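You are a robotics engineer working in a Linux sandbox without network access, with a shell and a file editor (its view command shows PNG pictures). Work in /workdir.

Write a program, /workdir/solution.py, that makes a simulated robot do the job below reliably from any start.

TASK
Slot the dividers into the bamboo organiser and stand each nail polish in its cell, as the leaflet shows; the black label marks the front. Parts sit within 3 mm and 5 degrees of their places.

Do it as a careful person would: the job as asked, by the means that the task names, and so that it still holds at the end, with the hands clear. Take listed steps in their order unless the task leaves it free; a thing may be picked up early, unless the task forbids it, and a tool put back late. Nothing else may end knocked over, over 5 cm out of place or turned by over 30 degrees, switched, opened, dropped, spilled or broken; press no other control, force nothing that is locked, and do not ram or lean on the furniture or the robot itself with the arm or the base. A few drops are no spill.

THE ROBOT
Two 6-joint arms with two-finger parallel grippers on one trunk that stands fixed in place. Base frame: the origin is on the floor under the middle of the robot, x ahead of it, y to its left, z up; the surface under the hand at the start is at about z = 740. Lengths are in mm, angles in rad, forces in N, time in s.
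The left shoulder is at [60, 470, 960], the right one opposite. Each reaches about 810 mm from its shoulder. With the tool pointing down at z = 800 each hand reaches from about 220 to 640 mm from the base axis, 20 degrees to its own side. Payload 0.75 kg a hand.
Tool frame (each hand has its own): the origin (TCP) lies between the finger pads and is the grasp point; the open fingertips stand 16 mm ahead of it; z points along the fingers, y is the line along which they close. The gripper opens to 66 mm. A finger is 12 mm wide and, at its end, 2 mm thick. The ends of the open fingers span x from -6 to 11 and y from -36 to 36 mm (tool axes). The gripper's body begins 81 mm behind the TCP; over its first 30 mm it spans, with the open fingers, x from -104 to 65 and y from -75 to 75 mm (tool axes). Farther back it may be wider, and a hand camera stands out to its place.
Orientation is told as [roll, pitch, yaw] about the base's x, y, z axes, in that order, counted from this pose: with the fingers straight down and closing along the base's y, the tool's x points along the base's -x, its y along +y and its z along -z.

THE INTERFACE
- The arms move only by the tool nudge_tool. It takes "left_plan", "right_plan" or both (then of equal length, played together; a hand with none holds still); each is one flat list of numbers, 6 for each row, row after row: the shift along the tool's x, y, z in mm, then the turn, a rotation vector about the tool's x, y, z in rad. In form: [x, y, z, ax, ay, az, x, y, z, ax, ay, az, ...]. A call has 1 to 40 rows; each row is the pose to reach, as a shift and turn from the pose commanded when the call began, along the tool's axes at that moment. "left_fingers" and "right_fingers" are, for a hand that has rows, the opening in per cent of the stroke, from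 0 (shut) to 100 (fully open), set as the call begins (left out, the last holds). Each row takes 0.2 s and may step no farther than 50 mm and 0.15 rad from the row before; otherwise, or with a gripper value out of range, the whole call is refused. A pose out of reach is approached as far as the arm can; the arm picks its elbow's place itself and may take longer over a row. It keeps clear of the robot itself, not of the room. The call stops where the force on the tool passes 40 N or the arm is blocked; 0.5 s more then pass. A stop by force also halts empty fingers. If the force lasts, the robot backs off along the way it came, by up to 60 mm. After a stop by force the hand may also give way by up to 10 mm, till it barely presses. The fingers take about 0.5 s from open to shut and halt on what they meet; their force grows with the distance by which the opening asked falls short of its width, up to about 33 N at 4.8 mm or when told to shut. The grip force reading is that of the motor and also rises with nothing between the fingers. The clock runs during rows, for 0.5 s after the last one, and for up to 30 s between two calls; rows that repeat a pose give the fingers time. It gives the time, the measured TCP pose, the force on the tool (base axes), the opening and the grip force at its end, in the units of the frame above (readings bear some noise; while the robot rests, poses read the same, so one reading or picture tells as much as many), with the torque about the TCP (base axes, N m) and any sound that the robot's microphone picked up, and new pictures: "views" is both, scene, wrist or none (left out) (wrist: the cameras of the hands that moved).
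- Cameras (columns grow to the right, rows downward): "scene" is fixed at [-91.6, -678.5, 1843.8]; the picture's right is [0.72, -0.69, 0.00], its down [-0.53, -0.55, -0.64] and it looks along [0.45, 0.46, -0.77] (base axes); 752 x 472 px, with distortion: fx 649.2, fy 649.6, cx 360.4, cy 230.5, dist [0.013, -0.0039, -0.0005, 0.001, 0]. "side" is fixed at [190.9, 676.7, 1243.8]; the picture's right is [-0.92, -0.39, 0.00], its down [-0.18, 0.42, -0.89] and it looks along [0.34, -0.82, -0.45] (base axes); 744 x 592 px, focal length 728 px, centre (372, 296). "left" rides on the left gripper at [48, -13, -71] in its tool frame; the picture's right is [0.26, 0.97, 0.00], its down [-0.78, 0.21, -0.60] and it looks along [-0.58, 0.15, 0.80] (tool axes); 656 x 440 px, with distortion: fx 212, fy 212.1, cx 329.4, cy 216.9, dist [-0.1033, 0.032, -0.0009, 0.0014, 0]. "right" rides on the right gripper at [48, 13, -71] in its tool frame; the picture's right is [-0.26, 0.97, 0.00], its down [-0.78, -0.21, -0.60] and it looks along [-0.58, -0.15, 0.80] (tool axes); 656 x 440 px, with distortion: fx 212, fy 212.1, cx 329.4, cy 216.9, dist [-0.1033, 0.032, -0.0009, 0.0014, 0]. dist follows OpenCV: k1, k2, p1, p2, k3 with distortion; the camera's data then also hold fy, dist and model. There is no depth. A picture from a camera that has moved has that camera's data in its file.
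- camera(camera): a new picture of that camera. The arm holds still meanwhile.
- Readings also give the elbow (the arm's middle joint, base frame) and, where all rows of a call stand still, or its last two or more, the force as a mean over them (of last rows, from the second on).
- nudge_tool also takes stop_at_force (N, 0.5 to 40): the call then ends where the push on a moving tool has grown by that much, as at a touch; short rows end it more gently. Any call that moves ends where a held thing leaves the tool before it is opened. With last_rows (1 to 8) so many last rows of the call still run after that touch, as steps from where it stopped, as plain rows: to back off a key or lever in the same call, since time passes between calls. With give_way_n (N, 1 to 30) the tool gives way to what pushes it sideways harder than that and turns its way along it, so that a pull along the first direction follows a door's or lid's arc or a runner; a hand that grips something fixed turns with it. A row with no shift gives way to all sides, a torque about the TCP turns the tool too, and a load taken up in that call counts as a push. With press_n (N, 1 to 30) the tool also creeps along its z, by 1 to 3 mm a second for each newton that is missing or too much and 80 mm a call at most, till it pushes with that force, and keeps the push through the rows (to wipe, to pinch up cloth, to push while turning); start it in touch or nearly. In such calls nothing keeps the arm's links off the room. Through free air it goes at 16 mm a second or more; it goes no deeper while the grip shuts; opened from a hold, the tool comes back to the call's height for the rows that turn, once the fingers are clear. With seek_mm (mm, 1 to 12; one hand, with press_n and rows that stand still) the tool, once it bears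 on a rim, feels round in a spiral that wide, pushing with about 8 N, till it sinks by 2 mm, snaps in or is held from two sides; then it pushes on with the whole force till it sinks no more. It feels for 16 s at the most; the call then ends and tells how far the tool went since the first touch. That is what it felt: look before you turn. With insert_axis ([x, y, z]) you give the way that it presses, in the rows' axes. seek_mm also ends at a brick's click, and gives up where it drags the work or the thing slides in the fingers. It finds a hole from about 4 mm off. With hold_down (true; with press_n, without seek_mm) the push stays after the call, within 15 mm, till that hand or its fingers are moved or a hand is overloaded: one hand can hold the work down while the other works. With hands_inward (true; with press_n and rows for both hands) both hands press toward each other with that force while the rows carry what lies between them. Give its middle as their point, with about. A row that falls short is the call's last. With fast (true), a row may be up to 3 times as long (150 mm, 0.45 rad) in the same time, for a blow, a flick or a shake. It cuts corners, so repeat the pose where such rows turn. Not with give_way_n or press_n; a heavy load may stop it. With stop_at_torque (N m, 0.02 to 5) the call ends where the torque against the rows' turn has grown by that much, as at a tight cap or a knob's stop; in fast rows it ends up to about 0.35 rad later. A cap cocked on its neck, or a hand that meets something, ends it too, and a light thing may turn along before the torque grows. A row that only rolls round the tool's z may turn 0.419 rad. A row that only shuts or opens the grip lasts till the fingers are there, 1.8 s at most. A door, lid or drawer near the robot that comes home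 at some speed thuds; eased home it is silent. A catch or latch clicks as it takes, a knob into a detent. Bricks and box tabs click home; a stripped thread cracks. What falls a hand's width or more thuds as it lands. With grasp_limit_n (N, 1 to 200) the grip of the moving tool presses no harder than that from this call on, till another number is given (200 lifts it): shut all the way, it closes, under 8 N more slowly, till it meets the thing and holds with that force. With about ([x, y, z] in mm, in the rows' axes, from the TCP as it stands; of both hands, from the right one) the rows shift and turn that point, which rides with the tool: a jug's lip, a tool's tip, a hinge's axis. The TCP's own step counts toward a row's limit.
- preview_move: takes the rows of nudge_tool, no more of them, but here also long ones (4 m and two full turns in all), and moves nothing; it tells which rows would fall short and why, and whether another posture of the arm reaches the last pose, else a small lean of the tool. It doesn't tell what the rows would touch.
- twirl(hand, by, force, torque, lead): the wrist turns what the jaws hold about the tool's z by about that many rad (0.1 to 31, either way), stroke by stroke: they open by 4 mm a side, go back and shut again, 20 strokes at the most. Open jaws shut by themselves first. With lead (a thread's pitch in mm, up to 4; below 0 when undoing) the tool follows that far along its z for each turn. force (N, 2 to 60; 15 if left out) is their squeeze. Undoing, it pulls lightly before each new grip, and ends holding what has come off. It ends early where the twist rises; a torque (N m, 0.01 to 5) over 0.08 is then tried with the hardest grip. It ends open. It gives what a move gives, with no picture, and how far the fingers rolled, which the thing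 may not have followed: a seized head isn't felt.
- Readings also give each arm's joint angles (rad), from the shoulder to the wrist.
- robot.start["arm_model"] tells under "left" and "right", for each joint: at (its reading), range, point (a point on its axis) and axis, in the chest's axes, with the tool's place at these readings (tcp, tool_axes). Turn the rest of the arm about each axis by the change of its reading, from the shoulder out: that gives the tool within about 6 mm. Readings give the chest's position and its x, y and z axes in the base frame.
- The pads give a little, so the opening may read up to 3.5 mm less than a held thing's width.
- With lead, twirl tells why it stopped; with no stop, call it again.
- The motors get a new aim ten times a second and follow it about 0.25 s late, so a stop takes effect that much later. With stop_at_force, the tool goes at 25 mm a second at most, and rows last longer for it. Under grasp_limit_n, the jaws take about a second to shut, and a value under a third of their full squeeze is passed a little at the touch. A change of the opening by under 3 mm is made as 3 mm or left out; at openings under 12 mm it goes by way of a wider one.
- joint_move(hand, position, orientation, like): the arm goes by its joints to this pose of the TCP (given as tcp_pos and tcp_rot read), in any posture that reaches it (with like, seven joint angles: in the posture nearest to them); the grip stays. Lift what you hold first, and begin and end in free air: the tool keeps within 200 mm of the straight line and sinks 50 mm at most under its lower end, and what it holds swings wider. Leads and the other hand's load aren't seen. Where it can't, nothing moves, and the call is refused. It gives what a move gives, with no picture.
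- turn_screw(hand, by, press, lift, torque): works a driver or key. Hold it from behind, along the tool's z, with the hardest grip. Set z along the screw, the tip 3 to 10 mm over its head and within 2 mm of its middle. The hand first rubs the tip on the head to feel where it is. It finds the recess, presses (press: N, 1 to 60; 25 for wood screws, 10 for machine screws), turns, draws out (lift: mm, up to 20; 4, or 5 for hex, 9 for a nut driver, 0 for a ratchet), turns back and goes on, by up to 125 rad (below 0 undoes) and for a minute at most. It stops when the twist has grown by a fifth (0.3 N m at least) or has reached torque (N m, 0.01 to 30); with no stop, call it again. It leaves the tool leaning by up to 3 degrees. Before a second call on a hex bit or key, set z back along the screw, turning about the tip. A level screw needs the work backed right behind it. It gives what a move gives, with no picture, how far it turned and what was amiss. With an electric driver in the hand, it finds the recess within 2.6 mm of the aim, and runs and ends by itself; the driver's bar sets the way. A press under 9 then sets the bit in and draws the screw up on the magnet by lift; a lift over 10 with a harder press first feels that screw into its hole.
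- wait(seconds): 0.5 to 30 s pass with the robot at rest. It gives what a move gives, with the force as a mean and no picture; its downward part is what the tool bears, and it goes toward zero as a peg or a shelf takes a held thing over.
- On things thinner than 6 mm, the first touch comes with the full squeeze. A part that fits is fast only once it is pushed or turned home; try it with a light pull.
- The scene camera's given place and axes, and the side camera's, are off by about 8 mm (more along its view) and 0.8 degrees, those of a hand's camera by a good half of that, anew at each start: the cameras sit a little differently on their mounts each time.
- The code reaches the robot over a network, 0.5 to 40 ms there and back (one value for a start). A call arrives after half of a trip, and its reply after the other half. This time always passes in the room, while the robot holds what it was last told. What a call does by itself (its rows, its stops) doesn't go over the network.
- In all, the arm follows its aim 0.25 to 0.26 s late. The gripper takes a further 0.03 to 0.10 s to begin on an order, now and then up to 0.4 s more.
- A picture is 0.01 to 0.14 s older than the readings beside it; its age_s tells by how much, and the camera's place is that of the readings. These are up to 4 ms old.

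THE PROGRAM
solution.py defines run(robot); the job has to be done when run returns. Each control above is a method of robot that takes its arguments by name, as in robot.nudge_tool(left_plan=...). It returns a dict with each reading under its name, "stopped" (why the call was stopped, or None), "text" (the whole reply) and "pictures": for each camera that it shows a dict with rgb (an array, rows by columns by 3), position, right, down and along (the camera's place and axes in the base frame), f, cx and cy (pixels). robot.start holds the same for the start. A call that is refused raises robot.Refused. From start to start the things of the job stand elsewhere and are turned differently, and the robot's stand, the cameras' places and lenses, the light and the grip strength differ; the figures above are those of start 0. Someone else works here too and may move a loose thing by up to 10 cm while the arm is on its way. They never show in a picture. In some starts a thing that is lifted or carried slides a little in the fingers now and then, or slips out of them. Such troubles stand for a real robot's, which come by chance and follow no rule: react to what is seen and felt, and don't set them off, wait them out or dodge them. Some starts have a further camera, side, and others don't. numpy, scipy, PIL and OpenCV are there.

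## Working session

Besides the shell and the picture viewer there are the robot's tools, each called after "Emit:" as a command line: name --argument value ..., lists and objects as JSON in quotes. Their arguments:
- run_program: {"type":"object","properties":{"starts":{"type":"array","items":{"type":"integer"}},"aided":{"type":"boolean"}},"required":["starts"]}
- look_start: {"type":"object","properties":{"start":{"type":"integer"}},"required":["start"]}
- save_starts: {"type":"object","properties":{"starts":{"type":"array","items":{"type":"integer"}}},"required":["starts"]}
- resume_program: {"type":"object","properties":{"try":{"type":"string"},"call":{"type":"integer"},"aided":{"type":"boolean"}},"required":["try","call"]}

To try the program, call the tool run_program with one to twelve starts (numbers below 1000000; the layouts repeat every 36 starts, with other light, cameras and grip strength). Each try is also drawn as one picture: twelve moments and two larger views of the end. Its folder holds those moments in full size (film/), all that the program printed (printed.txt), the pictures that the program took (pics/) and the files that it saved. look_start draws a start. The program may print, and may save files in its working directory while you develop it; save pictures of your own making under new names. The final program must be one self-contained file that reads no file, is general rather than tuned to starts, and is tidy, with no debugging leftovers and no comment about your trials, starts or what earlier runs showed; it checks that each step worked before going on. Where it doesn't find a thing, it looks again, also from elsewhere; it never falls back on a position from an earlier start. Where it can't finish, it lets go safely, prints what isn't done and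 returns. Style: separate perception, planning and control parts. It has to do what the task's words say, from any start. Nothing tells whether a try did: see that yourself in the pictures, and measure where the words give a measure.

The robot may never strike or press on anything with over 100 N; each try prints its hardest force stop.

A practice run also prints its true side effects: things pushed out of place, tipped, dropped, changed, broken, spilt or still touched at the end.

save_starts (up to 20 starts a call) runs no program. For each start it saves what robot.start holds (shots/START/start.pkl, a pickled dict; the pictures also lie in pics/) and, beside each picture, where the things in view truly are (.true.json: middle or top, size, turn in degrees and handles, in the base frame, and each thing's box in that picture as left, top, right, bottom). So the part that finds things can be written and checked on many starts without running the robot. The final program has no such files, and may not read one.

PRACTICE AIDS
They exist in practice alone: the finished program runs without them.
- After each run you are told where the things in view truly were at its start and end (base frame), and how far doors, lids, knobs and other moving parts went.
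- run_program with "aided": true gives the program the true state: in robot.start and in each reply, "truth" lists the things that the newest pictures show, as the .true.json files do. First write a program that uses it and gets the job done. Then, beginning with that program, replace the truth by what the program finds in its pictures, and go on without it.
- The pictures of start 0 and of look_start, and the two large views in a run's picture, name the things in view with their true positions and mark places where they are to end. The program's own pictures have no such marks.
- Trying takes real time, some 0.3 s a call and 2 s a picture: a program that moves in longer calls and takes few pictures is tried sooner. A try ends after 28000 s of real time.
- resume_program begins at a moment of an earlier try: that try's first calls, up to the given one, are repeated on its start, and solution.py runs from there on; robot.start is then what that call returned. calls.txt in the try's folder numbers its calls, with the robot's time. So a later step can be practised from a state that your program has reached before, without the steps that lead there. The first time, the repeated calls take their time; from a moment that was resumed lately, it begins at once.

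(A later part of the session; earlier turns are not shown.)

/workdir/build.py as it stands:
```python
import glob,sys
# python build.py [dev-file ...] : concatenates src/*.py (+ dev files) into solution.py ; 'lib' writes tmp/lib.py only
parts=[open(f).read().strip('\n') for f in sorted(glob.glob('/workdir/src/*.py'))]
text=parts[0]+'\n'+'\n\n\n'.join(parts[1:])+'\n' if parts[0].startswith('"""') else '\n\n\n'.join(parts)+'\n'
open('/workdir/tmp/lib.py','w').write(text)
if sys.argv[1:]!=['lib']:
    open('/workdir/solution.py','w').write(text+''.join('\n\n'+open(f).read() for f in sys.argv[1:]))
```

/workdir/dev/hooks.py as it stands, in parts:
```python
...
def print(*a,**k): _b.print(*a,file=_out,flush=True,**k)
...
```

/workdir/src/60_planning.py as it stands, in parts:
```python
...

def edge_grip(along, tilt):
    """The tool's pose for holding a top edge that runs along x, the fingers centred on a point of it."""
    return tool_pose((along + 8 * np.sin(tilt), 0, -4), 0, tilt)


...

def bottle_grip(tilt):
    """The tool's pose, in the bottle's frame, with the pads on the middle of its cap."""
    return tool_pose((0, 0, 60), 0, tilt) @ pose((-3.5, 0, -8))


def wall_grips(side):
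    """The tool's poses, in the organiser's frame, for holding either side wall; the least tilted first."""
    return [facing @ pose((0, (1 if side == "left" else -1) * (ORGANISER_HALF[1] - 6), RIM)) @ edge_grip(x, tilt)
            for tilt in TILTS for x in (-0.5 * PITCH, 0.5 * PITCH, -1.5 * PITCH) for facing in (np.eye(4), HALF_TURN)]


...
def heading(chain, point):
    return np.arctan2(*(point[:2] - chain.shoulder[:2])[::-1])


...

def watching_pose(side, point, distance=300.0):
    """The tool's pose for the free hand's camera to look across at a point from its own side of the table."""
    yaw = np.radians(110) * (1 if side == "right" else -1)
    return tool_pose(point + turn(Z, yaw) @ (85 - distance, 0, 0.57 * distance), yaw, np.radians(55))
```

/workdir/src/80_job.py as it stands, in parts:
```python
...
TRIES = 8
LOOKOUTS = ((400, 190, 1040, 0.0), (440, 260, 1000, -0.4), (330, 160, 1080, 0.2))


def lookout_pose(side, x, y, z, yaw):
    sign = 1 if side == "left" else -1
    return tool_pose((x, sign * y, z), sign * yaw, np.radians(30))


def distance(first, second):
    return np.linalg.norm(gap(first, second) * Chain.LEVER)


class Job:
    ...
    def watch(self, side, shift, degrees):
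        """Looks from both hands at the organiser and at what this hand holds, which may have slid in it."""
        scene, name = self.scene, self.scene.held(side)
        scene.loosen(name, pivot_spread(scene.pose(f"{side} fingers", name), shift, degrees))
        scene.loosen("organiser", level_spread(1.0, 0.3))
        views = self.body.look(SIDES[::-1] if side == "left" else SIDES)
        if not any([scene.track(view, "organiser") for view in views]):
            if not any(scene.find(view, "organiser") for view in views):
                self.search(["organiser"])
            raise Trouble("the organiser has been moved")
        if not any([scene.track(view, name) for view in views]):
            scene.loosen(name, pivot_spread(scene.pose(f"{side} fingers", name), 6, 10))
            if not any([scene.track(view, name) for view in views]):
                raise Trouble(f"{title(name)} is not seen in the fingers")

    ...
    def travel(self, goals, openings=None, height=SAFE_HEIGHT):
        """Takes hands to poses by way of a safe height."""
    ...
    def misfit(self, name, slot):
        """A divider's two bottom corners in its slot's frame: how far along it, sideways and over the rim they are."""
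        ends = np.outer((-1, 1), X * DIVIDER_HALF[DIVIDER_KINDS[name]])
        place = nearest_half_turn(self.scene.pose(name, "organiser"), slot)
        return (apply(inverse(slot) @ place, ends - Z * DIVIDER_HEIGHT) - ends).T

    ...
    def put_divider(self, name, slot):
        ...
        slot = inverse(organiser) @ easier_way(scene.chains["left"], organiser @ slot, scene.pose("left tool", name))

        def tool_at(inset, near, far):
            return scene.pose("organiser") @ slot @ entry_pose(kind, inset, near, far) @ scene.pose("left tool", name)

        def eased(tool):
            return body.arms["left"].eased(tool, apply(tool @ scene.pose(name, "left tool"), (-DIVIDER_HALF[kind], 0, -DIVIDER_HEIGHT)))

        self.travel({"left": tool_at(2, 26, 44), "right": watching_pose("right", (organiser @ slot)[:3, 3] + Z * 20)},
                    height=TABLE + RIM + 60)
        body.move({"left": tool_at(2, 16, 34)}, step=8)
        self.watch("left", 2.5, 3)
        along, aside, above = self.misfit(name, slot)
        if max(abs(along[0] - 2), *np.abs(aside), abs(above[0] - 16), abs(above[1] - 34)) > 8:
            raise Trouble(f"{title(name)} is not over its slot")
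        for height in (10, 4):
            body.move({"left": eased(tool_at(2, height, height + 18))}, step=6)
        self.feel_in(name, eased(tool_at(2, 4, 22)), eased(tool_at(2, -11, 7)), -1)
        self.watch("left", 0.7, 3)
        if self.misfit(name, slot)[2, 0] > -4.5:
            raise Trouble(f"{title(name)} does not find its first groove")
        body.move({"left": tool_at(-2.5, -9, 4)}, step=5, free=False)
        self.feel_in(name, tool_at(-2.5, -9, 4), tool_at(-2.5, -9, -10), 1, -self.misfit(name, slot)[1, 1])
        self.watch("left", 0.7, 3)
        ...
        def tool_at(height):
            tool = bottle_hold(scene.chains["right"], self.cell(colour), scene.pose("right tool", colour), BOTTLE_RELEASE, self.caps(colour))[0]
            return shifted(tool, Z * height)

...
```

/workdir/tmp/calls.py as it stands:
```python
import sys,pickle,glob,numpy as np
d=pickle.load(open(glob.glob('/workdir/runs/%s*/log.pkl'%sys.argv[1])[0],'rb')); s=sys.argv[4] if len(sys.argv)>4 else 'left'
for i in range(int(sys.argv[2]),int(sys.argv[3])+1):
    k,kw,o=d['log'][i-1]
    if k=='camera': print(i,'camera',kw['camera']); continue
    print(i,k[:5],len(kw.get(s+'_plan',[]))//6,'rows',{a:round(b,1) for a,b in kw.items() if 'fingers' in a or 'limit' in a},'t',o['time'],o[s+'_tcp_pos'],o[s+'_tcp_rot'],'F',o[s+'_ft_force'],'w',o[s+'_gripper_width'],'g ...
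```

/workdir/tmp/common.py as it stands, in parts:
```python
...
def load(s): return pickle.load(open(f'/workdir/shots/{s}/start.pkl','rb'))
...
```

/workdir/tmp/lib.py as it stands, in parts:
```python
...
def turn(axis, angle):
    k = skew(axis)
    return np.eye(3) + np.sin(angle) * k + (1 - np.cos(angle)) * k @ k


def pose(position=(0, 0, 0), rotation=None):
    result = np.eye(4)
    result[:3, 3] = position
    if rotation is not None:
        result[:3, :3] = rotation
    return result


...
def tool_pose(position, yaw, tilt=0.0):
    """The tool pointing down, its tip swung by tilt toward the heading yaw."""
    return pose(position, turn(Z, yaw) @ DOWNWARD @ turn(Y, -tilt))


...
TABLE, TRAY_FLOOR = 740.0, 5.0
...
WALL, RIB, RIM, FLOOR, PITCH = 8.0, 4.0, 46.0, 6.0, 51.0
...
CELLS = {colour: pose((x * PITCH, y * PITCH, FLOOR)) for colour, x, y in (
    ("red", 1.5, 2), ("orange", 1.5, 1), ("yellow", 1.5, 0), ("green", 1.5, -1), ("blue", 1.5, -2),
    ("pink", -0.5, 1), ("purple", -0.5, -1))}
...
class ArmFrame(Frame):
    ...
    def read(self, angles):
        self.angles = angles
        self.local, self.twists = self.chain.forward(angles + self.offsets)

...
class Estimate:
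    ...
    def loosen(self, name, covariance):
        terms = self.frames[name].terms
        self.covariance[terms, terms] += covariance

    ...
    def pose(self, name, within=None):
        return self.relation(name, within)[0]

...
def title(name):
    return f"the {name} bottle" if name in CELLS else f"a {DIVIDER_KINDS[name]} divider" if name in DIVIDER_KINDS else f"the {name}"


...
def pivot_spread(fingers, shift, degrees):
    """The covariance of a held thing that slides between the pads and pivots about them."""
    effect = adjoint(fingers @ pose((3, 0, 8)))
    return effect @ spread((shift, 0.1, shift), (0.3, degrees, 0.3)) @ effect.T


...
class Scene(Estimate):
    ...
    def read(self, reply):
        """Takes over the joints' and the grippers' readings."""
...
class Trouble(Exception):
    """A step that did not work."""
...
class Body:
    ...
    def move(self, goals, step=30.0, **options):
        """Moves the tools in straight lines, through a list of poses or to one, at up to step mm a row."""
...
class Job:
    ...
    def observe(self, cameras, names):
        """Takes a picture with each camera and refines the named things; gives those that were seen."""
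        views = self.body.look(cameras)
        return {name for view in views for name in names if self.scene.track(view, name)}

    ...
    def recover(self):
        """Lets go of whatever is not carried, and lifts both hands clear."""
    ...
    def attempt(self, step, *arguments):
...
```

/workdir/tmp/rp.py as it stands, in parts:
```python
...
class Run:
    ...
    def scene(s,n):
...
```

View /workdir/tmp/a.png

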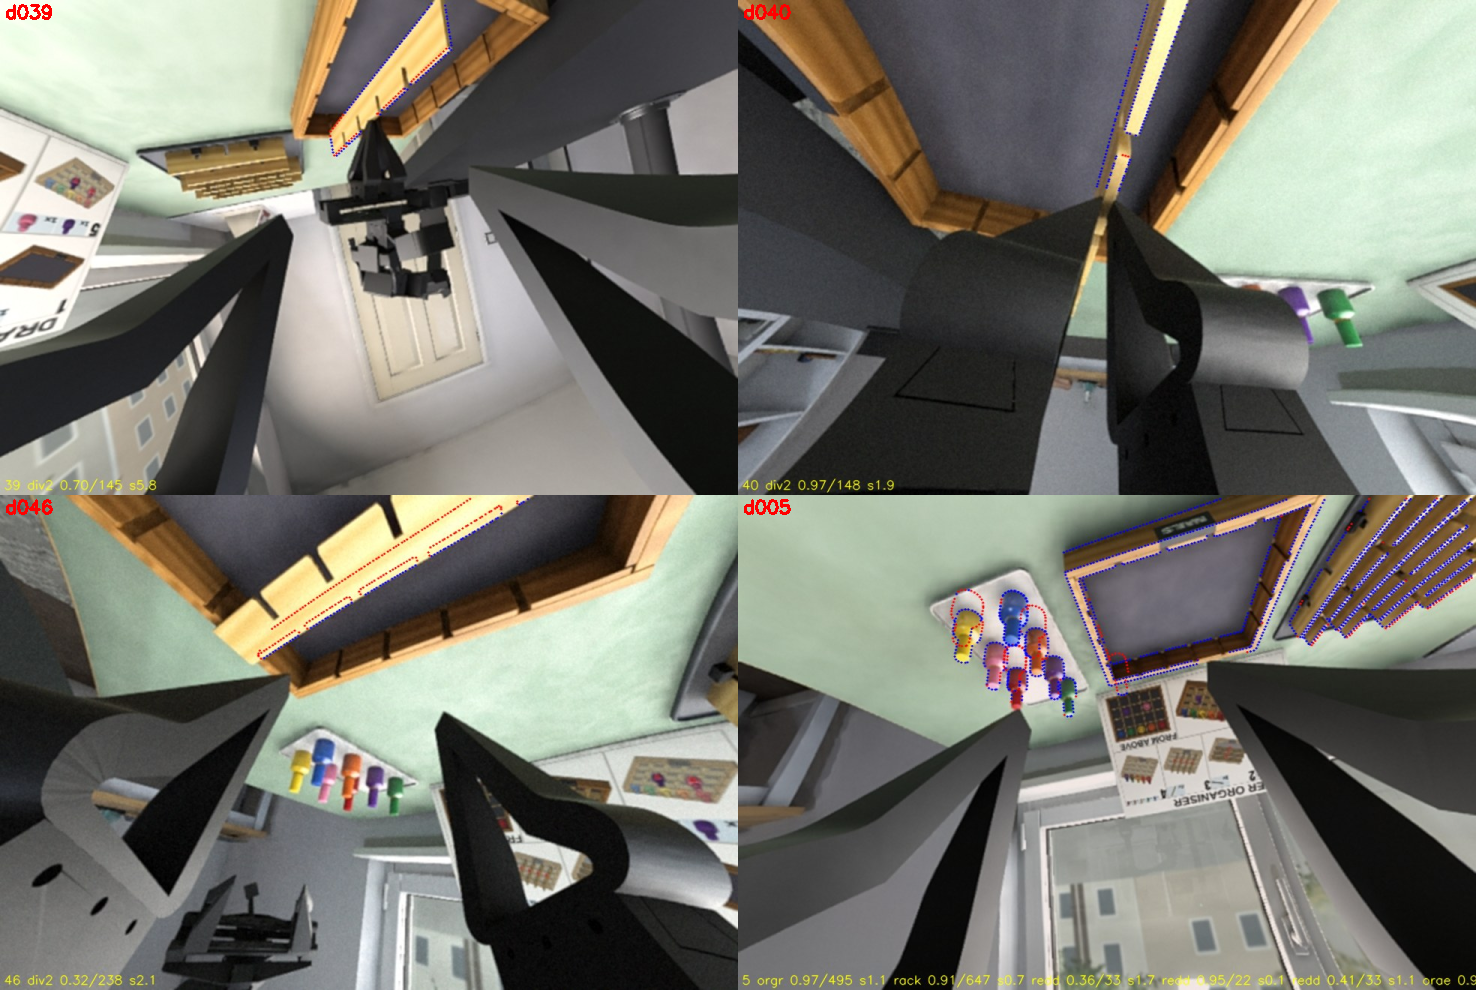

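```bash
cd /workdir; cat > tmp/slips.py <<'E'
import pickle,sys,glob,numpy as np
for name in sys.argv[1:]:
    d=pickle.load(open(glob.glob('/workdir/runs/%s*/log.pkl'%name)[0],'rb')); print(name)
    last=None
    for i,(k,kw,o) in enumerate(d['log']):
        if k=='camera': continue
        for s in ('left','right'):
            w=o[s+'_gripper_width']
            if (o[s+'_grasp_force']>10 and not 7<w<13) or 'left the tool' in (o['stopped'] or ''):
                T=[t for t in o.get('truth') or [] if 'organ' not in t['name'] and 'tray' not in t['name']]
                if not T or (s+'_plan' not in kw): continue
                p=np.array(o[s+'_tcp_pos']); t=min(T,key=lambda t:np.linalg.norm(t['centre']-p))
                print('  ',i+1,s[0],'t',o['time'],'rows',len(kw[s+'_plan'])//6,'z',p[2],'dz %.0f'%(p[2]-t['centre'][2]),'tilt',t['tilt'],'w',w,'g',o[s+'_grasp_force'],'F',o[s+'_ft_force'],(o['stopped'] or '')[:60])
E
python tmp/slips.py 015 016_start4 007 2>&1 | awk 'NR<200' | cut -c1-150 | awk '{k=$10; if ($0 ~ /stopped/ || NF<3 || (k-pk>3 || pk-k>3) || $2!=ps || $1-pn>6) print; pk=k; ps=$2; pn=$1}'; grep -A3 "^10[5-8]" <(python tmp/calls.py 016_start4 105 108) | cut -c1-200
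```

```text
015
   22 l t 41.3 rows 4 z 781.5 dz 16 tilt 0 w 4.0 g 21.7 F [-2.7, 1.3, 5.8] 
   49 l t 84.1 rows 4 z 785.2 dz 20 tilt 0 w 4.0 g 22.6 F [10.5, -4.2, 0.1] 
   51 l t 92.4 rows 27 z 861.7 dz 24 tilt 4 w 4.0 g 22.6 F [-10.1, 15.4, -0.7] 
   77 l t 129.5 rows 4 z 783.0 dz 18 tilt 0 w 4.0 g 21.9 F [0.2, 0.6, 5.3] 
   78 l t 131.7 rows 9 z 836.4 dz 71 tilt 0 w 0.0 g 16.9 F [-2.5, 0.6, -0.2] stopped in row 6 (left hand): the held thing left the tool; 
   79 l t 138.7 rows 32 z 859.5 dz 94 tilt 0 w 0.0 g 17.2 F [-4.7, 9.5, 2.7] 
   80 l t 140.1 rows 4 z 849.1 dz 83 tilt 0 w 0.0 g 17.6 F [0.8, 0.1, 4.1] 
   83 l t 141.6 rows 3 z 843.8 dz 78 tilt 0 w 0.0 g 17.4 F [-2.3, 2.9, 3.3] 
   85 l t 147.2 rows 19 z 825.4 dz 59 tilt 0 w 0.0 g 16.9 F [1.9, -2.2, 4.2] 
   89 l t 153.3 rows 19 z 819.6 dz 54 tilt 0 w 0.0 g 17.2 F [-6.3, 15.9, 1.3] 
   92 l t 156.6 rows 11 z 784.5 dz 18 tilt 0 w 0.0 g 16.8 F [-4.2, 8.7, 3.7] 
016_start4
   26 l t 45.3 rows 4 z 781.5 dz 16 tilt 1 w 4.2 g 21.7 F [-8.0, 3.7, 4.1] 
   28 l t 53.4 rows 26 z 858.0 dz 20 tilt 4 w 4.2 g 22.0 F [-12.6, 16.2, -1.0] 
   52 l t 88.8 rows 4 z 781.9 dz 17 tilt 0 w 4.0 g 21.4 F [-0.2, -0.8, 7.1] 
   106 l t 171.4 rows 4 z 778.6 dz 14 tilt 0 w 4.2 g 21.7 F [-1.1, 0.8, 5.0] 
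   108 l t 177.6 rows 32 z 856.2 dz 89 tilt 60 w 0.0 g 17.9 F [3.2, -3.1, 2.8] stopped in row 14 (left hand): the held thing left the tool;
   108 r t 177.6 rows 32 z 972.2 dz 188 tilt 0 w 65.8 g 0.0 F [-1.7, 1.3, 0.2] stopped in row 14 (left hand): the held thing left the tool;
007
   23 l t 42.4 rows 4 z 775.4 dz 10 tilt 0 w 4.2 g 21.9 F [13.8, -8.1, 1.2] 
   50 l t 98.2 rows 4 z 775.8 dz 10 tilt 0 w 4.2 g 22.4 F [-8.7, 2.8, 0.6] 
   64 l t 132.9 rows 12 z 797.6 dz -8 tilt 0 w 4.0 g 21.6 F [3.6, -4.5, 15.3] 
   67 l t 147.1 rows 21 z 786.3 dz -15 tilt 4 w 2.0 g 21.7 F [-3.4, 9.8, 5.8] 
   77 l t 166.4 rows 4 z 776.1 dz 11 tilt 0 w 4.2 g 22.7 F [11.1, -2.2, -0.1] 
   79 l t 176.4 rows 35 z 836.4 dz 15 tilt 1 w 4.2 g 22.1 F [-2.2, 6.0, 3.3] 
   92 l t 197.8 rows 8 z 797.1 dz 7 tilt 11 w 4.2 g 22.4 F [-5.4, 10.3, 16.7] 
   104 l t 229.4 rows 4 z 775.5 dz 10 tilt 0 w 4.2 g 21.9 F [-4.4, 2.2, 0.7] 
   114 l t 251.3 rows 7 z 815.5 dz 6 tilt 2 w 4.0 g 22.2 F [-2.1, 1.7, 18.9] 
   118 l t 268.1 rows 10 z 788.7 dz -18 tilt 3 w 1.2 g 22.1 F [-0.9, 1.2, 13.8] 
   129 l t 293.9 rows 4 z 774.6 dz 10 tilt 0 w 4.2 g 21.9 F [11.3, -5.7, -0.7] 
   134 l t 308.9 rows 6 z 831.0 dz 6 tilt 11 w 4.0 g 22.6 F [3.0, 12.7, 18.6] 
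   142 l t 323.3 rows 9 z 829.2 dz 2 tilt 12 w 4.0 g 21.8 F [0.2, 2.2, 5.6] stopped in row 6 (left hand): the force on the tool passed i
   144 l t 332.8 rows 21 z 817.7 dz -8 tilt 17 w 2.8 g 22.6 F [-8.6, 13.9, 9.6] 
   145 l t 337.5 rows 21 z 802.7 dz -16 tilt 24 w 0.5 g 22.0 F [-8.4, 15.1, 8.5] 
   146 l t 339.9 rows 9 z 786.5 dz -28 tilt 23 w 0.0 g 18.8 F [-4.4, 4.0, 24.9] 
   160 l t 370.4 rows 4 z 779.8 dz 15 tilt 1 w 4.2 g 22.2 F [-1.1, 2.2, -0.7] 
   173 l t 401.6 rows 8 z 822.9 dz 14 tilt 2 w 4.5 g 22.4 F [-2.1, -2.8, 17.4] 
   177 l t 418.8 rows 12 z 802.6 dz -4 tilt 1 w 4.0 g 22.0 F [-0.1, 3.5, 19.4] 
   191 l t 454.1 rows 4 z 780.5 dz 16 tilt 0 w 4.2 g 22.0 F [6.5, -0.3, 0.4] 
   204 l t 486.7 rows 7 z 823.5 dz 14 tilt 4 w 4.5 g 21.6 F [-9.3, 21.9, 14.3] 
   208 l t 503.7 rows 11 z 809.8 dz 3 tilt 9 w 4.0 g 22.0 F [-4.3, 6.8, 23.6] 
   219 r t 537.7 rows 4 z 818.7 dz 35 tilt 0 w 17.2 g 21.8 F [-3.7, -1.3, 0.8] 
   226 r t 555.2 rows 4 z 849.2 dz 24 tilt 2 w 17.8 g 21.8 F [6.5, 8.6, 22.4] 
   228 r t 557.8 rows 4 z 849.5 dz 24 tilt 2 w 17.8 g 21.8 F [-6.0, -10.0, 0.2] stopped in row 4 (right hand): the force on the tool passed 
   242 r t 583.8 rows 4 z 818.1 dz 33 tilt 2 w 17.5 g 22.0 F [3.2, 1.6, 0.8] 
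105 nudge 4 rows {} t 170.1 [567.3, 342.6, 778.6] [-0.021, -0.157, -0.035] F [-8.3, 2.8, 2.9] w 20.0 g 0.0  []
106 nudge 4 rows {'left_fingers': 0.0} t 171.4 [567.5, 342.2, 778.6] [-0.023, -0.159, -0.035] F [-1.1, 0.8, 5.0] w 4.2 g 21.7  []
107 nudge 9 rows {} t 173.7 [566.8, 340.7, 840.4] [-0.031, -0.154, -0.038] F [-1.1, 0.6, -8.2] w 4.2 g 22.5  []
108 nudge 32 rows {} t 177.6 [470.8, 226.0, 856.2] [-0.051, -0.195, -0.552] F [3.2, -3.1, 2.8] w 0.0 g 17.9 stopped in row 14 (left hand): the held thing left the tool; the comma []
```

```bash
cd /workdir && python - <<'E'
p='src/60_planning.py'; s=open(p).read()
a=s.index('def edge_grip'); b=s.index('def bottle_grip')
s=s[:a]+'''def edge_grip(along, tilt, depth):
    """The tool's pose for holding a top edge that runs along x, the fingers centred on a point of it."""
    return tool_pose((along + (5 + depth) * np.sin(tilt), 0, -depth), 0, tilt)


def divider_grip(kind, tilt):
    """Dividers are held deep, and midway between two notches, so that the fingers end up inside cells."""
    return edge_grip(0 if kind == "long" else -PITCH / 2, tilt, 15 if tilt < 0.48 else 10)


'''+s[b:]
s=s.replace("@ edge_grip(x, tilt)\n","@ edge_grip(x, tilt, 4)\n")
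s=s.replace('''def watching_pose(''','''def viewpoint(chain, point, distance, tilt=0.15, aside=0.0):
    """The tool's pose for its camera to look down at a point from about this distance."""
    return tool_pose(point, heading(chain, point) + aside, tilt) @ pose((0.2 * distance - 48, 0, 71 - distance))


def watching_pose(''')
open(p,'w').write(s)

p='src/80_job.py'; s=open(p).read()
s=s.replace('''LOOKOUTS = ((400, 190, 1040, 0.0), (440, 260, 1000, -0.4), (330, 160, 1080, 0.2))


def lookout_pose(side, x, y, z, yaw):
    sign = 1 if side == "left" else -1
    return tool_pose((x, sign * y, z), sign * yaw, np.radians(30))
''','''LOOKOUTS = ((500, 230, 1030, 0.0, 0.2), (540, 340, 990, -0.3, 0.1), (400, 190, 1040, 0.0, 0.5), (330, 180, 1030, 0.0, 0.0),
            (380, 420, 1030, 0.3, 0.1))


def lookout_pose(side, x, y, z, yaw, tilt):
    sign = 1 if side == "left" else -1
    return tool_pose((x, sign * y, z), sign * yaw, tilt)
''')
a=s.index('        self.travel({"left": tool_at(2, 26, 44)'); b=s.index('        for height in (10, 4):')
s=s[:a]+'''        self.travel({"left": tool_at(2, 34, 52), "right": watching_pose("right", (organiser @ slot)[:3, 3] + Z * 20)},
                    height=TABLE + RIM + 60)
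        body.move({"left": tool_at(2, 24, 42)}, step=8)
        self.watch("left", 6, 4)
        along, aside, above = self.misfit(name, slot)
        if max(abs(along[0] - 2), *np.abs(aside), abs(above[0] - 24), abs(above[1] - 42)) > 8:
            raise Trouble(f"{title(name)} is not over its slot")
'''+s[b:]
s=s.replace("for height in (10, 4):","for height in (12, 4):")
s=s.replace('''            scene.loosen(name, pivot_spread(scene.pose(f"{side} fingers", name), 6, 10))''','''            scene.loosen(name, pivot_spread(scene.pose(f"{side} fingers", name), 10, 10))''')
open(p,'w').write(s)
E
python build.py dev/hooks.py; cd tmp; python plans.py 0 1 2 9 26 31| sed 's/np.float64//g'
```

```text
 0 [540.0, -140.0] long->(312,8,10) 16/25 c7 miss 0 back 21/25 25 10 10 25 10 10 10 | 30 20 20 20 20 20 20
 1 [(590.0), (-90.0)] long->(328,-16,-10) 19/19 c18 miss 0 back 20/20 20 10 10 15 10 10 20 | 25 20 20 30 20 20 20
 2 [590.0, 60.0] long->(312,-8,-5) 21/22 c13 miss 0 back 21/22 10 10 10 10 10 10 15 | 25 20 20 42 20 20 30
 9 [540.0, -140.0] long->(344,-72,30) 12/20 c11 short->(352,-80,-35) 16/16 c11 miss 0 back 17/17 15 15 15 15 10 15 30 | 20 20 20 20 20 20 20
26 [540.0, -140.0] long->(328,-88,20) 15/22 c9 short->(368,-144,-65) 15/19 c6 miss 0 back 22/22 25 15 15 34 30 30 34 | 20 20 20 20 20 20 20
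31 [540.0, -140.0] long->(344,-56,30) 14/20 c12 short->(296,-8,0) 9/9 c10 miss 0 back 20/25 20 10 10 20 10 10 10 | 25 20 20 20 20 20 20
```

Emit:
run_program --starts '[1,3]' --aided true

```text
start 1: the program ran to its end; ended at 799 s after 524 calls; force stops 0; side effects: none; picture: runs/018_start1/film.png
truly, at the start (base frame, mm): long divider middle [606.0, 297.0, 765.0], turned -3.0 degrees; long divider middle [603.0, 231.0, 765.0], turned -3.0 degrees; long divider middle [600.0, 165.0, 765.0], turned -3.0 degrees; short divider middle [608.0, 330.0, 765.0], turned -3.0 degrees; short divider middle [605.0, 264.0, 765.0], turned -3.0 degrees; short divider middle [601.0, 198.0, 765.0], turned -3.0 degrees; short divider middle [598.0, 133.0, 765.0], turned -3.0 degrees; nail polish bottle middle [642.0, -387.0, 784.0], turned -90.0 degrees; nail polish bottle middle [578.0, -313.0, 784.0], turned -90.0 degrees; nail polish bottle middle [514.0, -387.0, 784.0], turned -90.0 degrees; nail polish bottle middle [706.0, -313.0, 784.0], turned -90.0 degrees; nail polish bottle middle [514.0, -313.0, 784.0], turned -90.0 degrees; nail polish bottle middle [578.0, -387.0, 784.0], turned -90.0 degrees; nail polish bottle middle [642.0, -313.0, 784.0], turned -90.0 degrees
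truly, at the end (base frame, mm): long divider middle [279.0, -6.0, 766.0], turned -100.0 degrees; long divider middle [330.0, -14.0, 766.0], turned -100.0 degrees; long divider middle [380.0, -23.0, 766.0], turned -100.0 degrees; short divider middle [317.0, -90.0, 766.0], turned -9.0 degrees; short divider middle [326.0, -39.0, 766.0], turned -9.0 degrees; short divider middle [334.0, 11.0, 766.0], turned -10.0 degrees; short divider middle [343.0, 61.0, 766.0], turned -10.0 degrees; nail polish bottle middle [423.0, 75.0, 785.0], turned -42.0 degrees; nail polish bottle middle [415.0, 26.0, 785.0], turned -50.0 degrees; nail polish bottle middle [407.0, -25.0, 785.0], turned -47.0 degrees; nail polish bottle middle [398.0, -76.0, 785.0], turned -53.0 degrees; nail polish bottle middle [389.0, -126.0, 785.0], turned -62.0 degrees; nail polish bottle middle [314.0, 42.0, 785.0], turned -36.0 degrees; nail polish bottle middle [296.0, -58.0, 785.0], turned -34.0 degrees; bamboo organiser middle [330.0, -14.0, 763.0], turned -100.0 degrees; divider tray middle [603.0, 232.0, 749.0], turned -93.0 degrees
[284] TROUBLE the green bottle is not in the middle of its cell
[304] TROUBLE the green bottle is not in the middle of its cell
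[384] TROUBLE the purple bottle is not in the middle of its cell
[404] TROUBLE the purple bottle is not in the middle of its cell
[424] TROUBLE the purple bottle is not in the middle of its cell
[444] TROUBLE the purple bottle is not in the middle of its cell
[464] TROUBLE the purple bottle is not in the middle of its cell
[484] TROUBLE the purple bottle is not in the middle of its cell
[504] TROUBLE the purple bottle is not in the middle of its cell
[524] TROUBLE the purple bottle is not in the middle of its cell
Not done: the purple bottle is not in the middle of its cell
calls 524 looks 176 real 781 cpu 47

start 3: the program ran to its end; ended at 769 s after 501 calls; force stops 0; side effects: none; picture: runs/018_start3/film.png
truly, at the start (base frame, mm): long divider middle [562.0, 332.0, 765.0], turned -1.0 degrees; long divider middle [561.0, 266.0, 765.0], turned -1.0 degrees; long divider middle [560.0, 200.0, 765.0], turned -1.0 degrees; short divider middle [562.0, 365.0, 765.0], turned -1.0 degrees; short divider middle [561.0, 299.0, 765.0], turned -1.0 degrees; short divider middle [560.0, 233.0, 765.0], turned -1.0 degrees; short divider middle [559.0, 167.0, 765.0], turned -1.0 degrees; nail polish bottle middle [592.0, -337.0, 784.0], turned -90.0 degrees; nail polish bottle middle [528.0, -263.0, 784.0], turned -90.0 degrees; nail polish bottle middle [464.0, -337.0, 784.0], turned -90.0 degrees; nail polish bottle middle [656.0, -263.0, 784.0], turned -90.0 degrees; nail polish bottle middle [464.0, -263.0, 784.0], turned -90.0 degrees; nail polish bottle middle [528.0, -337.0, 784.0], turned -90.0 degrees; nail polish bottle middle [592.0, -263.0, 784.0], turned -90.0 degrees
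truly, at the end (base frame, mm): long divider middle [487.0, -41.0, 766.0], turned -89.0 degrees; long divider middle [538.0, -40.0, 766.0], turned -89.0 degrees; long divider middle [589.0, -40.0, 766.0], turned -89.0 degrees; short divider middle [539.0, -117.0, 766.0], turned 1.0 degrees; short divider middle [538.0, -66.0, 766.0], turned 1.0 degrees; short divider middle [537.0, -15.0, 766.0], turned 1.0 degrees; short divider middle [537.0, 37.0, 766.0], turned 1.0 degrees; nail polish bottle middle [614.0, 65.0, 785.0], turned -40.0 degrees; nail polish bottle middle [614.0, 15.0, 785.0], turned -54.0 degrees; nail polish bottle middle [613.0, -39.0, 785.0], turned -46.0 degrees; nail polish bottle middle [616.0, -89.0, 785.0], turned -52.0 degrees; nail polish bottle middle [614.0, -140.0, 785.0], turned -67.0 degrees; nail polish bottle middle [511.0, 12.0, 785.0], turned -33.0 degrees; nail polish bottle middle [512.0, -89.0, 785.0], turned -42.0 degrees; divider tray middle [561.0, 267.0, 749.0], turned -91.0 degrees; white tray middle [560.0, -300.0, 745.0], turned -90.0 degrees
[92] TROUBLE a long divider does not find its second groove
[132] TROUBLE a short divider does not find its second groove
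[189] TROUBLE a short divider is not over its slot
[220] TROUBLE a short divider is not over its slot
[267] TROUBLE the orange bottle slipped out of the fingers
[310] TROUBLE the yellow bottle is not in the middle of its cell
[364] TROUBLE the green bottle is not in the middle of its cell
[404] TROUBLE the blue bottle is not in the middle of its cell
[444] TROUBLE the pink bottle is not in the middle of its cell
calls 501 looks 180 real 756 cpu 46
```

```bash
cd /workdir; sed -n '/take_bottle red/,$p' runs/018_start1/dbg.txt | cut -c1-150 | grep -v "orgr [0-9./]* s[0-9.]* $" | head -150
```

```text
[204] t=358 take_bottle red
   [206] right: redd 0.76/102 s1.7 
   [208] right: redd 0.72/119 s0.6 
[211] t=374 put_bottle red
   [214] left : redd 0.96/28 s0.7 | redd true-est [-2.2 -0.6 -1.7] tilt 0
   [215] right: redd 0.74/95 s2.3 | redd true-est [-1.6 -1.1 -1.8] tilt 0
      put_bottle  red [-0.2 -0.4  2.4]
      put_bottle  red [-0.1  0.5  1.8]
   [223] left : orgr 0.79/706 s1.9 redd 0.91/22 s0.5 | redd true-est [-0.7  2.2 -0. ] tilt 0
   [224] right: orgr 0.90/460 s0.6 redd 0.55/87 s1.4 | redd true-est [-0.8  0.3 -0.1] tilt 0
      stands      red [0.5 1.7 0.1]
[224] t=395 take_bottle orange
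   [226] right: orae 0.84/91 s1.4 
   [228] right: orae 0.81/111 s0.6 
[231] t=408 put_bottle orange
   [234] left : orae 0.91/23 s0.5 | orae true-est [-1.3  0.1 -2.3] tilt 1
   [235] right: orae 0.66/91 s2.0 | orae true-est [-0.8  0.  -1.8] tilt 1
      put_bottle  orange [ 0.1 -0.4  4.7]
      put_bottle  orange [1.1 1.9 2. ]
   [243] left : orgr 0.83/842 s1.1 orae 0.84/19 s0.2 | orae true-est [-0.6  0.7 -0. ] tilt 0
   [244] right: orgr 0.94/876 s0.9 orae 0.48/89 s0.8 | orae true-est [-0.6  0.7 -0. ] tilt 0
      stands      orange [1.2 1.6 0. ]
[244] t=427 take_bottle yellow
   [246] right: yelw 0.77/92 s2.3 
   [248] right: yelw 0.75/111 s0.6 
[251] t=440 put_bottle yellow
   [254] left : yelw 0.78/23 s0.6 | yelw true-est [-1.1 -0.7 -2.7] tilt 0
   [255] right: yelw 0.58/92 s1.9 | yelw true-est [-0.5 -0.2 -1.9] tilt 0
      put_bottle  yellow [ 0.4 -0.4  6.3]
      put_bottle  yellow [1.  1.2 2. ]
   [263] left : orgr 0.86/828 s1.1 yelw 0.84/19 s0.4 | yelw true-est [-0.1  2.  -0. ] tilt 0
   [264] right: orgr 0.94/1147 s0.9 yelw 0.50/86 s1.5 | yelw true-est [-0.1  2.  -0. ] tilt 0
      stands      yellow [1.7 0.6 0. ]
[264] t=460 take_bottle green
   [266] right: gren 0.65/96 s1.3 
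   [268] right: gren 0.58/130 s1.2 
[271] t=473 put_bottle green
   [274] left : gren 0.92/24 s0.7 | gren true-est [-0.3 -0.5 -2.1] tilt 0
   [275] right: gren 0.80/95 s2.4 | gren true-est [ 0.3 -0.4 -1.7] tilt 0
      put_bottle  green [-1.2 -0.9  4.2]
      put_bottle  green [1.  2.9 2.4]
   [283] left : orgr 0.86/763 s2.0 gren 0.89/19 s0.4 | gren true-est [ 0.9  1.6 -0. ] tilt 0
   [284] right: orgr 0.90/1041 s1.3 gren 0.64/84 s1.8 | gren true-est [-0.4  0.5 -0.2] tilt 0
      stands      green [2.5 3.2 0.2]
[284] TROUBLE the green bottle is not in the middle of its cell
[284] t=493 recover
[284] t=493 take_bottle green
   [286] right: gren 0.58/93 s1.4 | gren true-est [-0.2  0.6 -0.3] tilt 0
   [288] right: gren 0.62/117 s1.6 | gren true-est [-0.1  0.7 -0.4] tilt 0
[291] t=502 put_bottle green
   [294] left : gren 0.78/23 s0.6 | gren true-est [-0.6 -0.4 -1.8] tilt 1
   [295] right: gren 0.76/87 s2.4 | gren true-est [-0.4 -0.2 -2.4] tilt 1
      put_bottle  green [-1.7  0.5  4.2]
      put_bottle  green [-0.2  2.1  3.3]
   [303] left : orgr 0.86/709 s0.4 gren 0.75/20 s0.5 | gren true-est [ 0.6  2.  -0. ] tilt 0
   [304] right: orgr 0.94/1281 s0.6 gren 0.65/89 s1.4 | gren true-est [ 0.   0.3 -0.2] tilt 0
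      stands      green [0.8 3.1 0.2]
[304] TROUBLE the green bottle is not in the middle of its cell
[304] t=516 recover
[304] t=516 take_bottle green
   [306] right: gren 0.64/92 s1.1 | gren true-est [ 0.   0.2 -0.2] tilt 0
   [308] right: gren 0.69/117 s1.4 | gren true-est [ 0.   0.3 -0.3] tilt 0
[311] t=525 put_bottle green
   [314] left : gren 0.86/22 s0.4 | gren true-est [-0.5 -0.  -0.9] tilt 1
   [315] right: gren 0.77/93 s2.0 | gren true-est [-0.  -0.9 -0.5] tilt 1
      put_bottle  green [-0.3  0.6  5.2]
      put_bottle  green [0.3 1.8 1.7]
   [323] left : orgr 0.86/712 s0.4 gren 0.68/19 s0.3 | gren true-est [ 0.4  0.2 -0. ] tilt 0
   [324] right: orgr 0.93/1288 s0.4 gren 0.56/89 s1.2 | gren true-est [ 0.4 -0.5 -0.1] tilt 0
      stands      green [0.5 1.9 0.1]
[324] t=540 take_bottle blue
   [326] right: blue 0.79/90 s0.7 
   [328] right: blue 0.71/113 s0.4 
[331] t=551 put_bottle blue
   [334] left : blue 1.00/23 s0.5 | blue true-est [ 0.5 -0.4 -2. ] tilt 0
   [335] right: blue 0.74/93 s1.5 | blue true-est [ 0.8 -0.1 -1.5] tilt 0
      put_bottle  blue [-0.9  0.1  4.4]
      put_bottle  blue [0.1 1.9 1.5]
   [343] left : orgr 0.87/635 s1.9 blue 0.95/19 s0.5 | blue true-est [ 0.8  0.8 -0. ] tilt 0
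   [344] right: orgr 0.94/1308 s0.5 blue 0.60/89 s1.7 | blue true-est [ 0.3 -0.1 -0.2] tilt 0
      stands      blue [0.6 1.5 0.2]
[344] t=568 take_bottle pink
   [346] right: pink 0.79/92 s1.3 
   [348] right: pink 0.75/114 s0.3 
[351] t=580 put_bottle pink
   [354] left : pink 0.93/28 s0.7 | pink true-est [-1.9 -1.9 -2.7] tilt 0
   [355] right: pink 0.64/89 s1.7 | pink true-est [-1.1 -0.4 -1.6] tilt 0
      put_bottle  pink [ 0.6 -0.5  5.5]
      put_bottle  pink [0.8 1.6 2.1]
   [363] left : orgr 0.87/798 s0.7 pink 0.87/23 s0.3 | pink true-est [-0.9  0.4 -0. ] tilt 0
   [364] right: orgr 0.95/1283 s0.7 pink 0.55/84 s2.0 | pink true-est [-0.9  0.4 -0. ] tilt 0
      stands      pink [0.9 1.1 0. ]
[364] t=601 take_bottle purple
   [366] right: pure 0.72/89 s0.7 
   [368] right: pure 0.66/116 s0.6 
[371] t=615 put_bottle purple
   [374] left : pure 0.86/28 s0.5 | pure true-est [-0.2 -1.2 -2. ] tilt 0
   [375] right: pure 0.71/93 s2.7 | pure true-est [-1.1 -1.3 -2.8] tilt 0
      put_bottle  purple [-0.  -0.1  4.6]
      put_bottle  purple [1.1 2.9 3.3]
   [383] left : orgr 0.90/833 s2.3 pure 0.83/23 s0.4 | pure true-est [ 0.4 -0.1 -0. ] tilt 0
   [384] right: orgr 0.94/1452 s0.5 pure 0.65/88 s1.7 | pure true-est [ 0.5 -1.4 -0.2] tilt 0
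      stands      purple [0.4 3.2 0.2]
[384] TROUBLE the purple bottle is not in the middle of its cell
[384] t=636 recover
[384] t=636 take_bottle purple
   [386] right: pure 0.60/92 s0.9 | pure true-est [ 0.5 -1.3 -0.2] tilt 0
   [388] right: pure 0.65/104 s1.2 | pure true-est [ 0.5 -1.3 -0.3] tilt 0
[391] t=644 put_bottle purple
   [394] left : pure 0.96/28 s0.8 | pure true-est [-1.2 -2.3 -1.9] tilt 1
   [395] right: pure 0.69/93 s1.4 | pure true-est [-0.4 -1.5 -1.2] tilt 1
      put_bottle  purple [0.5 0.8 5.9]
      put_bottle  purple [1.9 3.8 5.4]
   [403] left : orgr 0.89/805 s2.2 pure 0.64/22 s0.1 | pure true-est [-1.5 -1.5 -0. ] tilt 0
   [404] right: orgr 0.94/1466 s0.6 pure 0.48/87 s1.4 | pure true-est [-1.5 -1.5 -0. ] tilt 0
      stands      purple [1.8 3.7 0. ]
[404] TROUBLE the purple bottle is not in the middle of its cell
[404] t=660 recover
[404] t=660 take_bottle purple
   [406] right: pure 0.61/92 s2.2 | pure true-est [-0.7 -0.9 -0.1] tilt 0
   [408] right: pure 0.57/103 s1.6 | pure true-est [-0.6 -0.7 -0.3] tilt 0
[411] t=668 put_bottle purple
   [414] left : pure 0.82/28 s0.6 | pure true-est [-0.5 -1.8 -2.3] tilt 1
   [415] right: pure 0.73/92 s0.9 | pure true-est [-0.3 -1.5 -2. ] tilt 1
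      put_bottle  purple [0.  0.9 5.6]
      put_bottle  purple [-0.3  1.4  1.5]
   [423] left : orgr 0.90/812 s1.2 pure 0.91/23 s0.5 | pure true-est [ 0.7  0.2 -0. ] tilt 0
   [424] right: orgr 0.94/1466 s0.3 pure 0.65/86 s2.1 | pure true-est [ 0.5 -2.  -0.2] tilt 0
      stands      purple [-0.6  2.5  0.2]
[424] TROUBLE the purple bottle is not in the middle of its cell
[424] t=683 recover
[424] t=683 take_bottle purple
   [426] right: pure 0.66/90 s0.5 | pure true-est [ 0.6 -2.  -0.2] tilt 0
   [428] right: pure 0.59/104 s1.1 | pure true-est [ 0.6 -2.  -0.3] tilt 0
[431] t=691 put_bottle purple
   [434] left : pure 0.89/28 s0.7 | pure true-est [-0.9 -1.6 -1.6] tilt 1
   [435] right: pure 0.63/93 s1.0 | pure true-est [-0.6 -1.  -1.3] tilt 1
      put_bottle  purple [0.7 0.  4.3]
      put_bottle  purple [1.6 1.5 1.6]
   [443] left : orgr 0.91/798 s1.9 pure 0.77/22 s0.5 | pure true-est [ 0.6  0.3 -0. ] tilt 0
   [444] right: orgr 0.94/1468 s0.3 pure 0.65/91 s1.9 | pure true-est [ 0.7 -1.6 -0.2] tilt 0
      stands      purple [0.3 2.4 0.2]
[444] TROUBLE the purple bottle is not in the middle of its cell
[444] t=706 recover
[444] t=706 take_bottle purple
   [446] right: pure 0.67/90 s0.9 | pure true-est [ 0.7 -1.6 -0.2] tilt 0
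   [448] right: pure 0.66/102 s1.1 | pure true-est [ 0.7 -1.5 -0.3] tilt 0
[451] t=714 put_bottle purple
   [454] left : pure 0.89/28 s0.6 | pure true-est [-0.3 -1.7 -1.9] tilt 1
   [455] right: pure 0.74/92 s1.6 | pure true-est [ 0.2 -2.  -1.6] tilt 1
```

View /workdir/runs/018_start3/film.png

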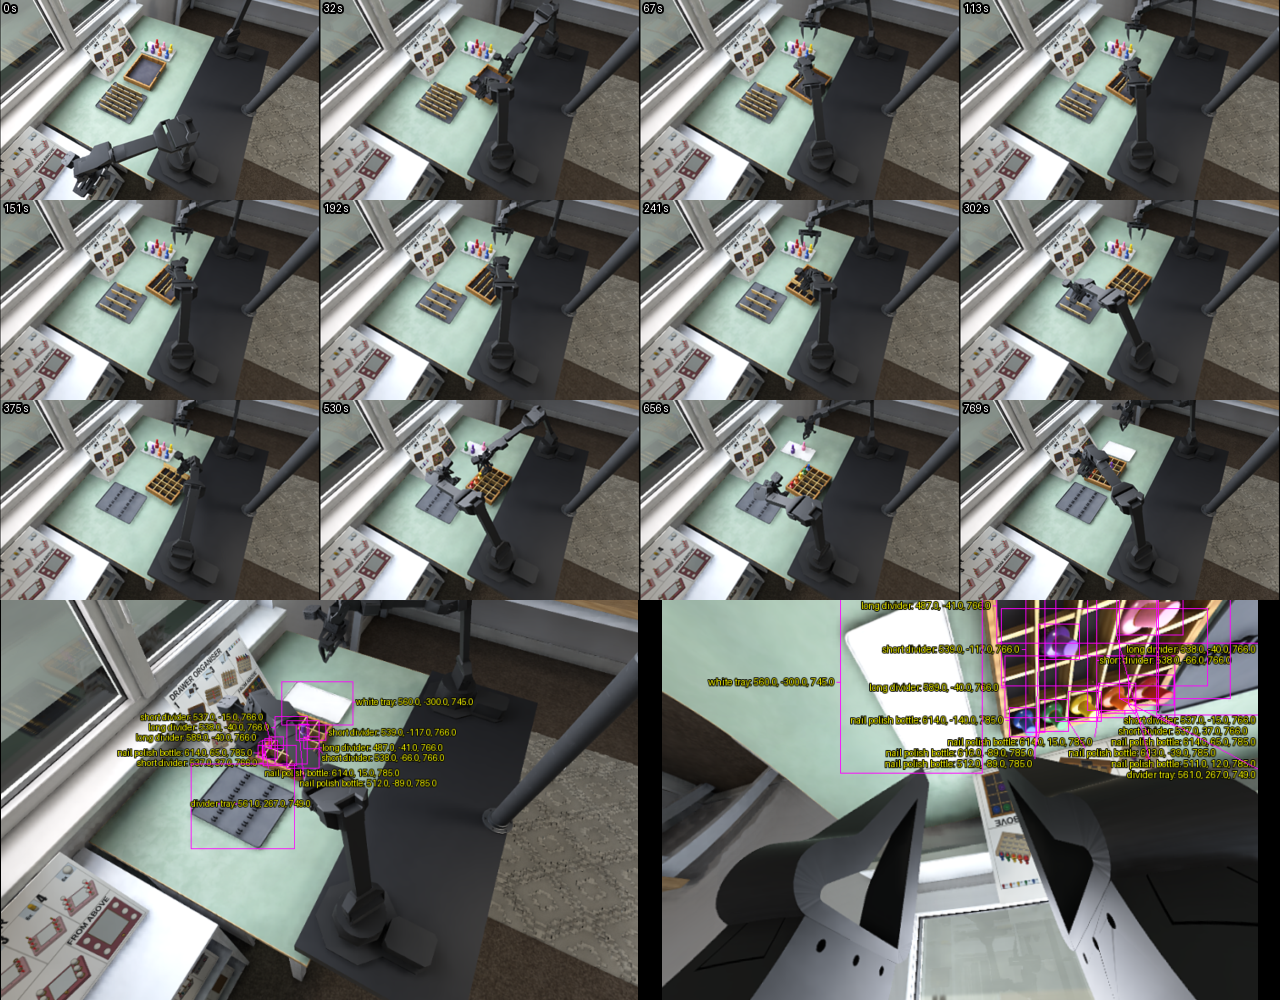

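```bash
cd /workdir; cat > tmp/t5.py <<'E'
import cv2,numpy as np,sys
ims=[]
for n,c in ((366,(480,170)),(368,(490,200)),(375,(500,220)),(384,(490,150)),(383,None),(374,None)):
    im=cv2.imread('/workdir/runs/018_start1/d%03d.jpg'%n); print(im.shape)
    c=c or (490,170)
    ims.append(cv2.resize(im[max(c[1]-170,0):max(c[1]-170,0)+340,c[0]-170:c[0]+170],None,fx=1.4,fy=1.4,interpolation=cv2.INTER_CUBIC))
cv2.imwrite('/workdir/tmp/a.png',np.vstack([np.hstack(ims[:3]),np.hstack(ims[3:])]))
E
python tmp/t5.py | head -1; python - <<'E'
import pickle
d=pickle.load(open('/workdir/runs/018_start1/log.pkl','rb'))
print([t for t in d['log'][383][2]['truth'] if 'bottle' in t['name']][:2],[t for t in d['log'][4][2]['truth'] if 'bottle' in t['name'] or 'tray' in t['name']][-3:])
E
```

```text
(660, 984, 3)
[{'name': 'nail polish bottle', 'centre': [423.0, 75.0, 785.0], 'size': [36.0, 36.0, 78.0], 'yaw': -42.0, 'tilt': 0, 'foot_top_z': [746.0, 824.0]}, {'name': 'nail polish bottle', 'centre': [415.0, 25.0, 785.0], 'size': [36.0, 36.0, 78.0], 'yaw': -50.0, 'tilt': 0, 'foot_top_z': [746.0, 824.0]}] [{'name': 'nail polish bottle', 'centre': [578.0, -387.0, 784.0], 'size': [36.0, 36.0, 78.0], 'yaw': -90.0, 'tilt': 0, 'foot_top_z': [745.0, 823.0]}, {'name': 'nail polish bottle', 'centre': [642.0, -313.0, 784.0], 'size': [36.0, 36.0, 78.0], 'yaw': -90.0, 'tilt': 0, 'foot_top_z': [745.0, 823.0]}, {'name': 'divider tray', 'centre': [603.0, 231.0, 749.0], 'size': [240.0, 280.0, 18.0], 'yaw': -93.0, 'tilt': 0, 'foot_top_z': [740.0, 758.0]}]
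```

View /workdir/tmp/a.png

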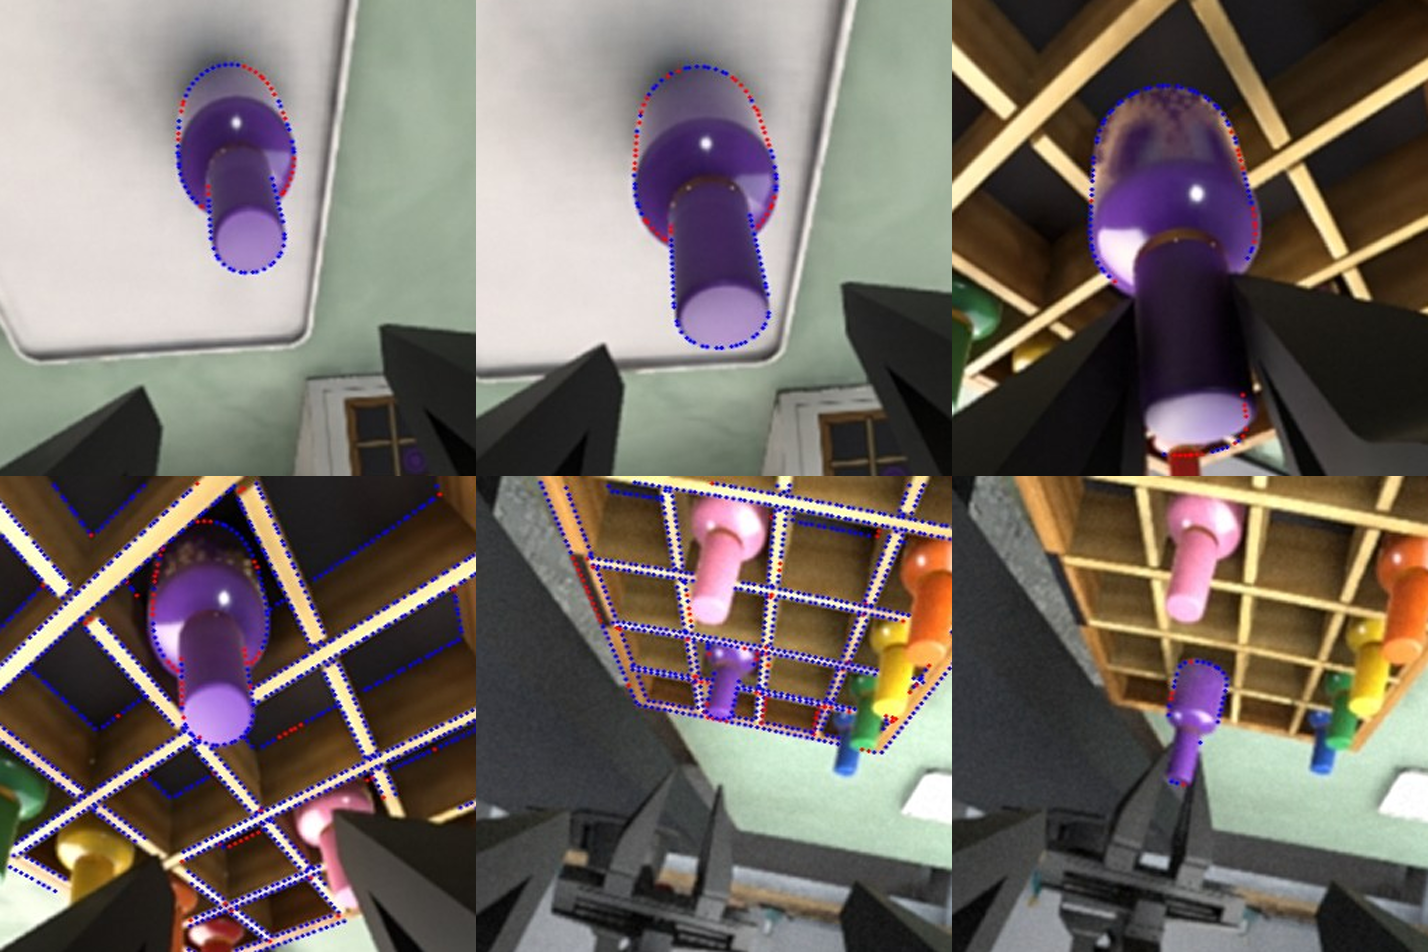

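```bash
cd /workdir; cat > dev/exp_side.py <<'E'
def _do(self):
    self.recover(); self.attempt(self.survey); sc=self.scene
    for colour,yaw in (('yellow',0.5),('blue',0.0),('yellow',0.0)):
        foot=sc.pose(colour)[:3,3]
        for back,z,t in ((70,860,0.8),(30,815,1.0)):
            self.travel({'right':tool_pose(foot*(1,1,0)+turn(Z,yaw)@(-back,0,z),yaw,t)},{'right':66})
            self.observe(['right'],[c for c in CELLS if c!=colour]+['organiser'])
Job.do=_do
E
python build.py dev/exp_side.py dev/hooks.py
```

```text
(no output)
```

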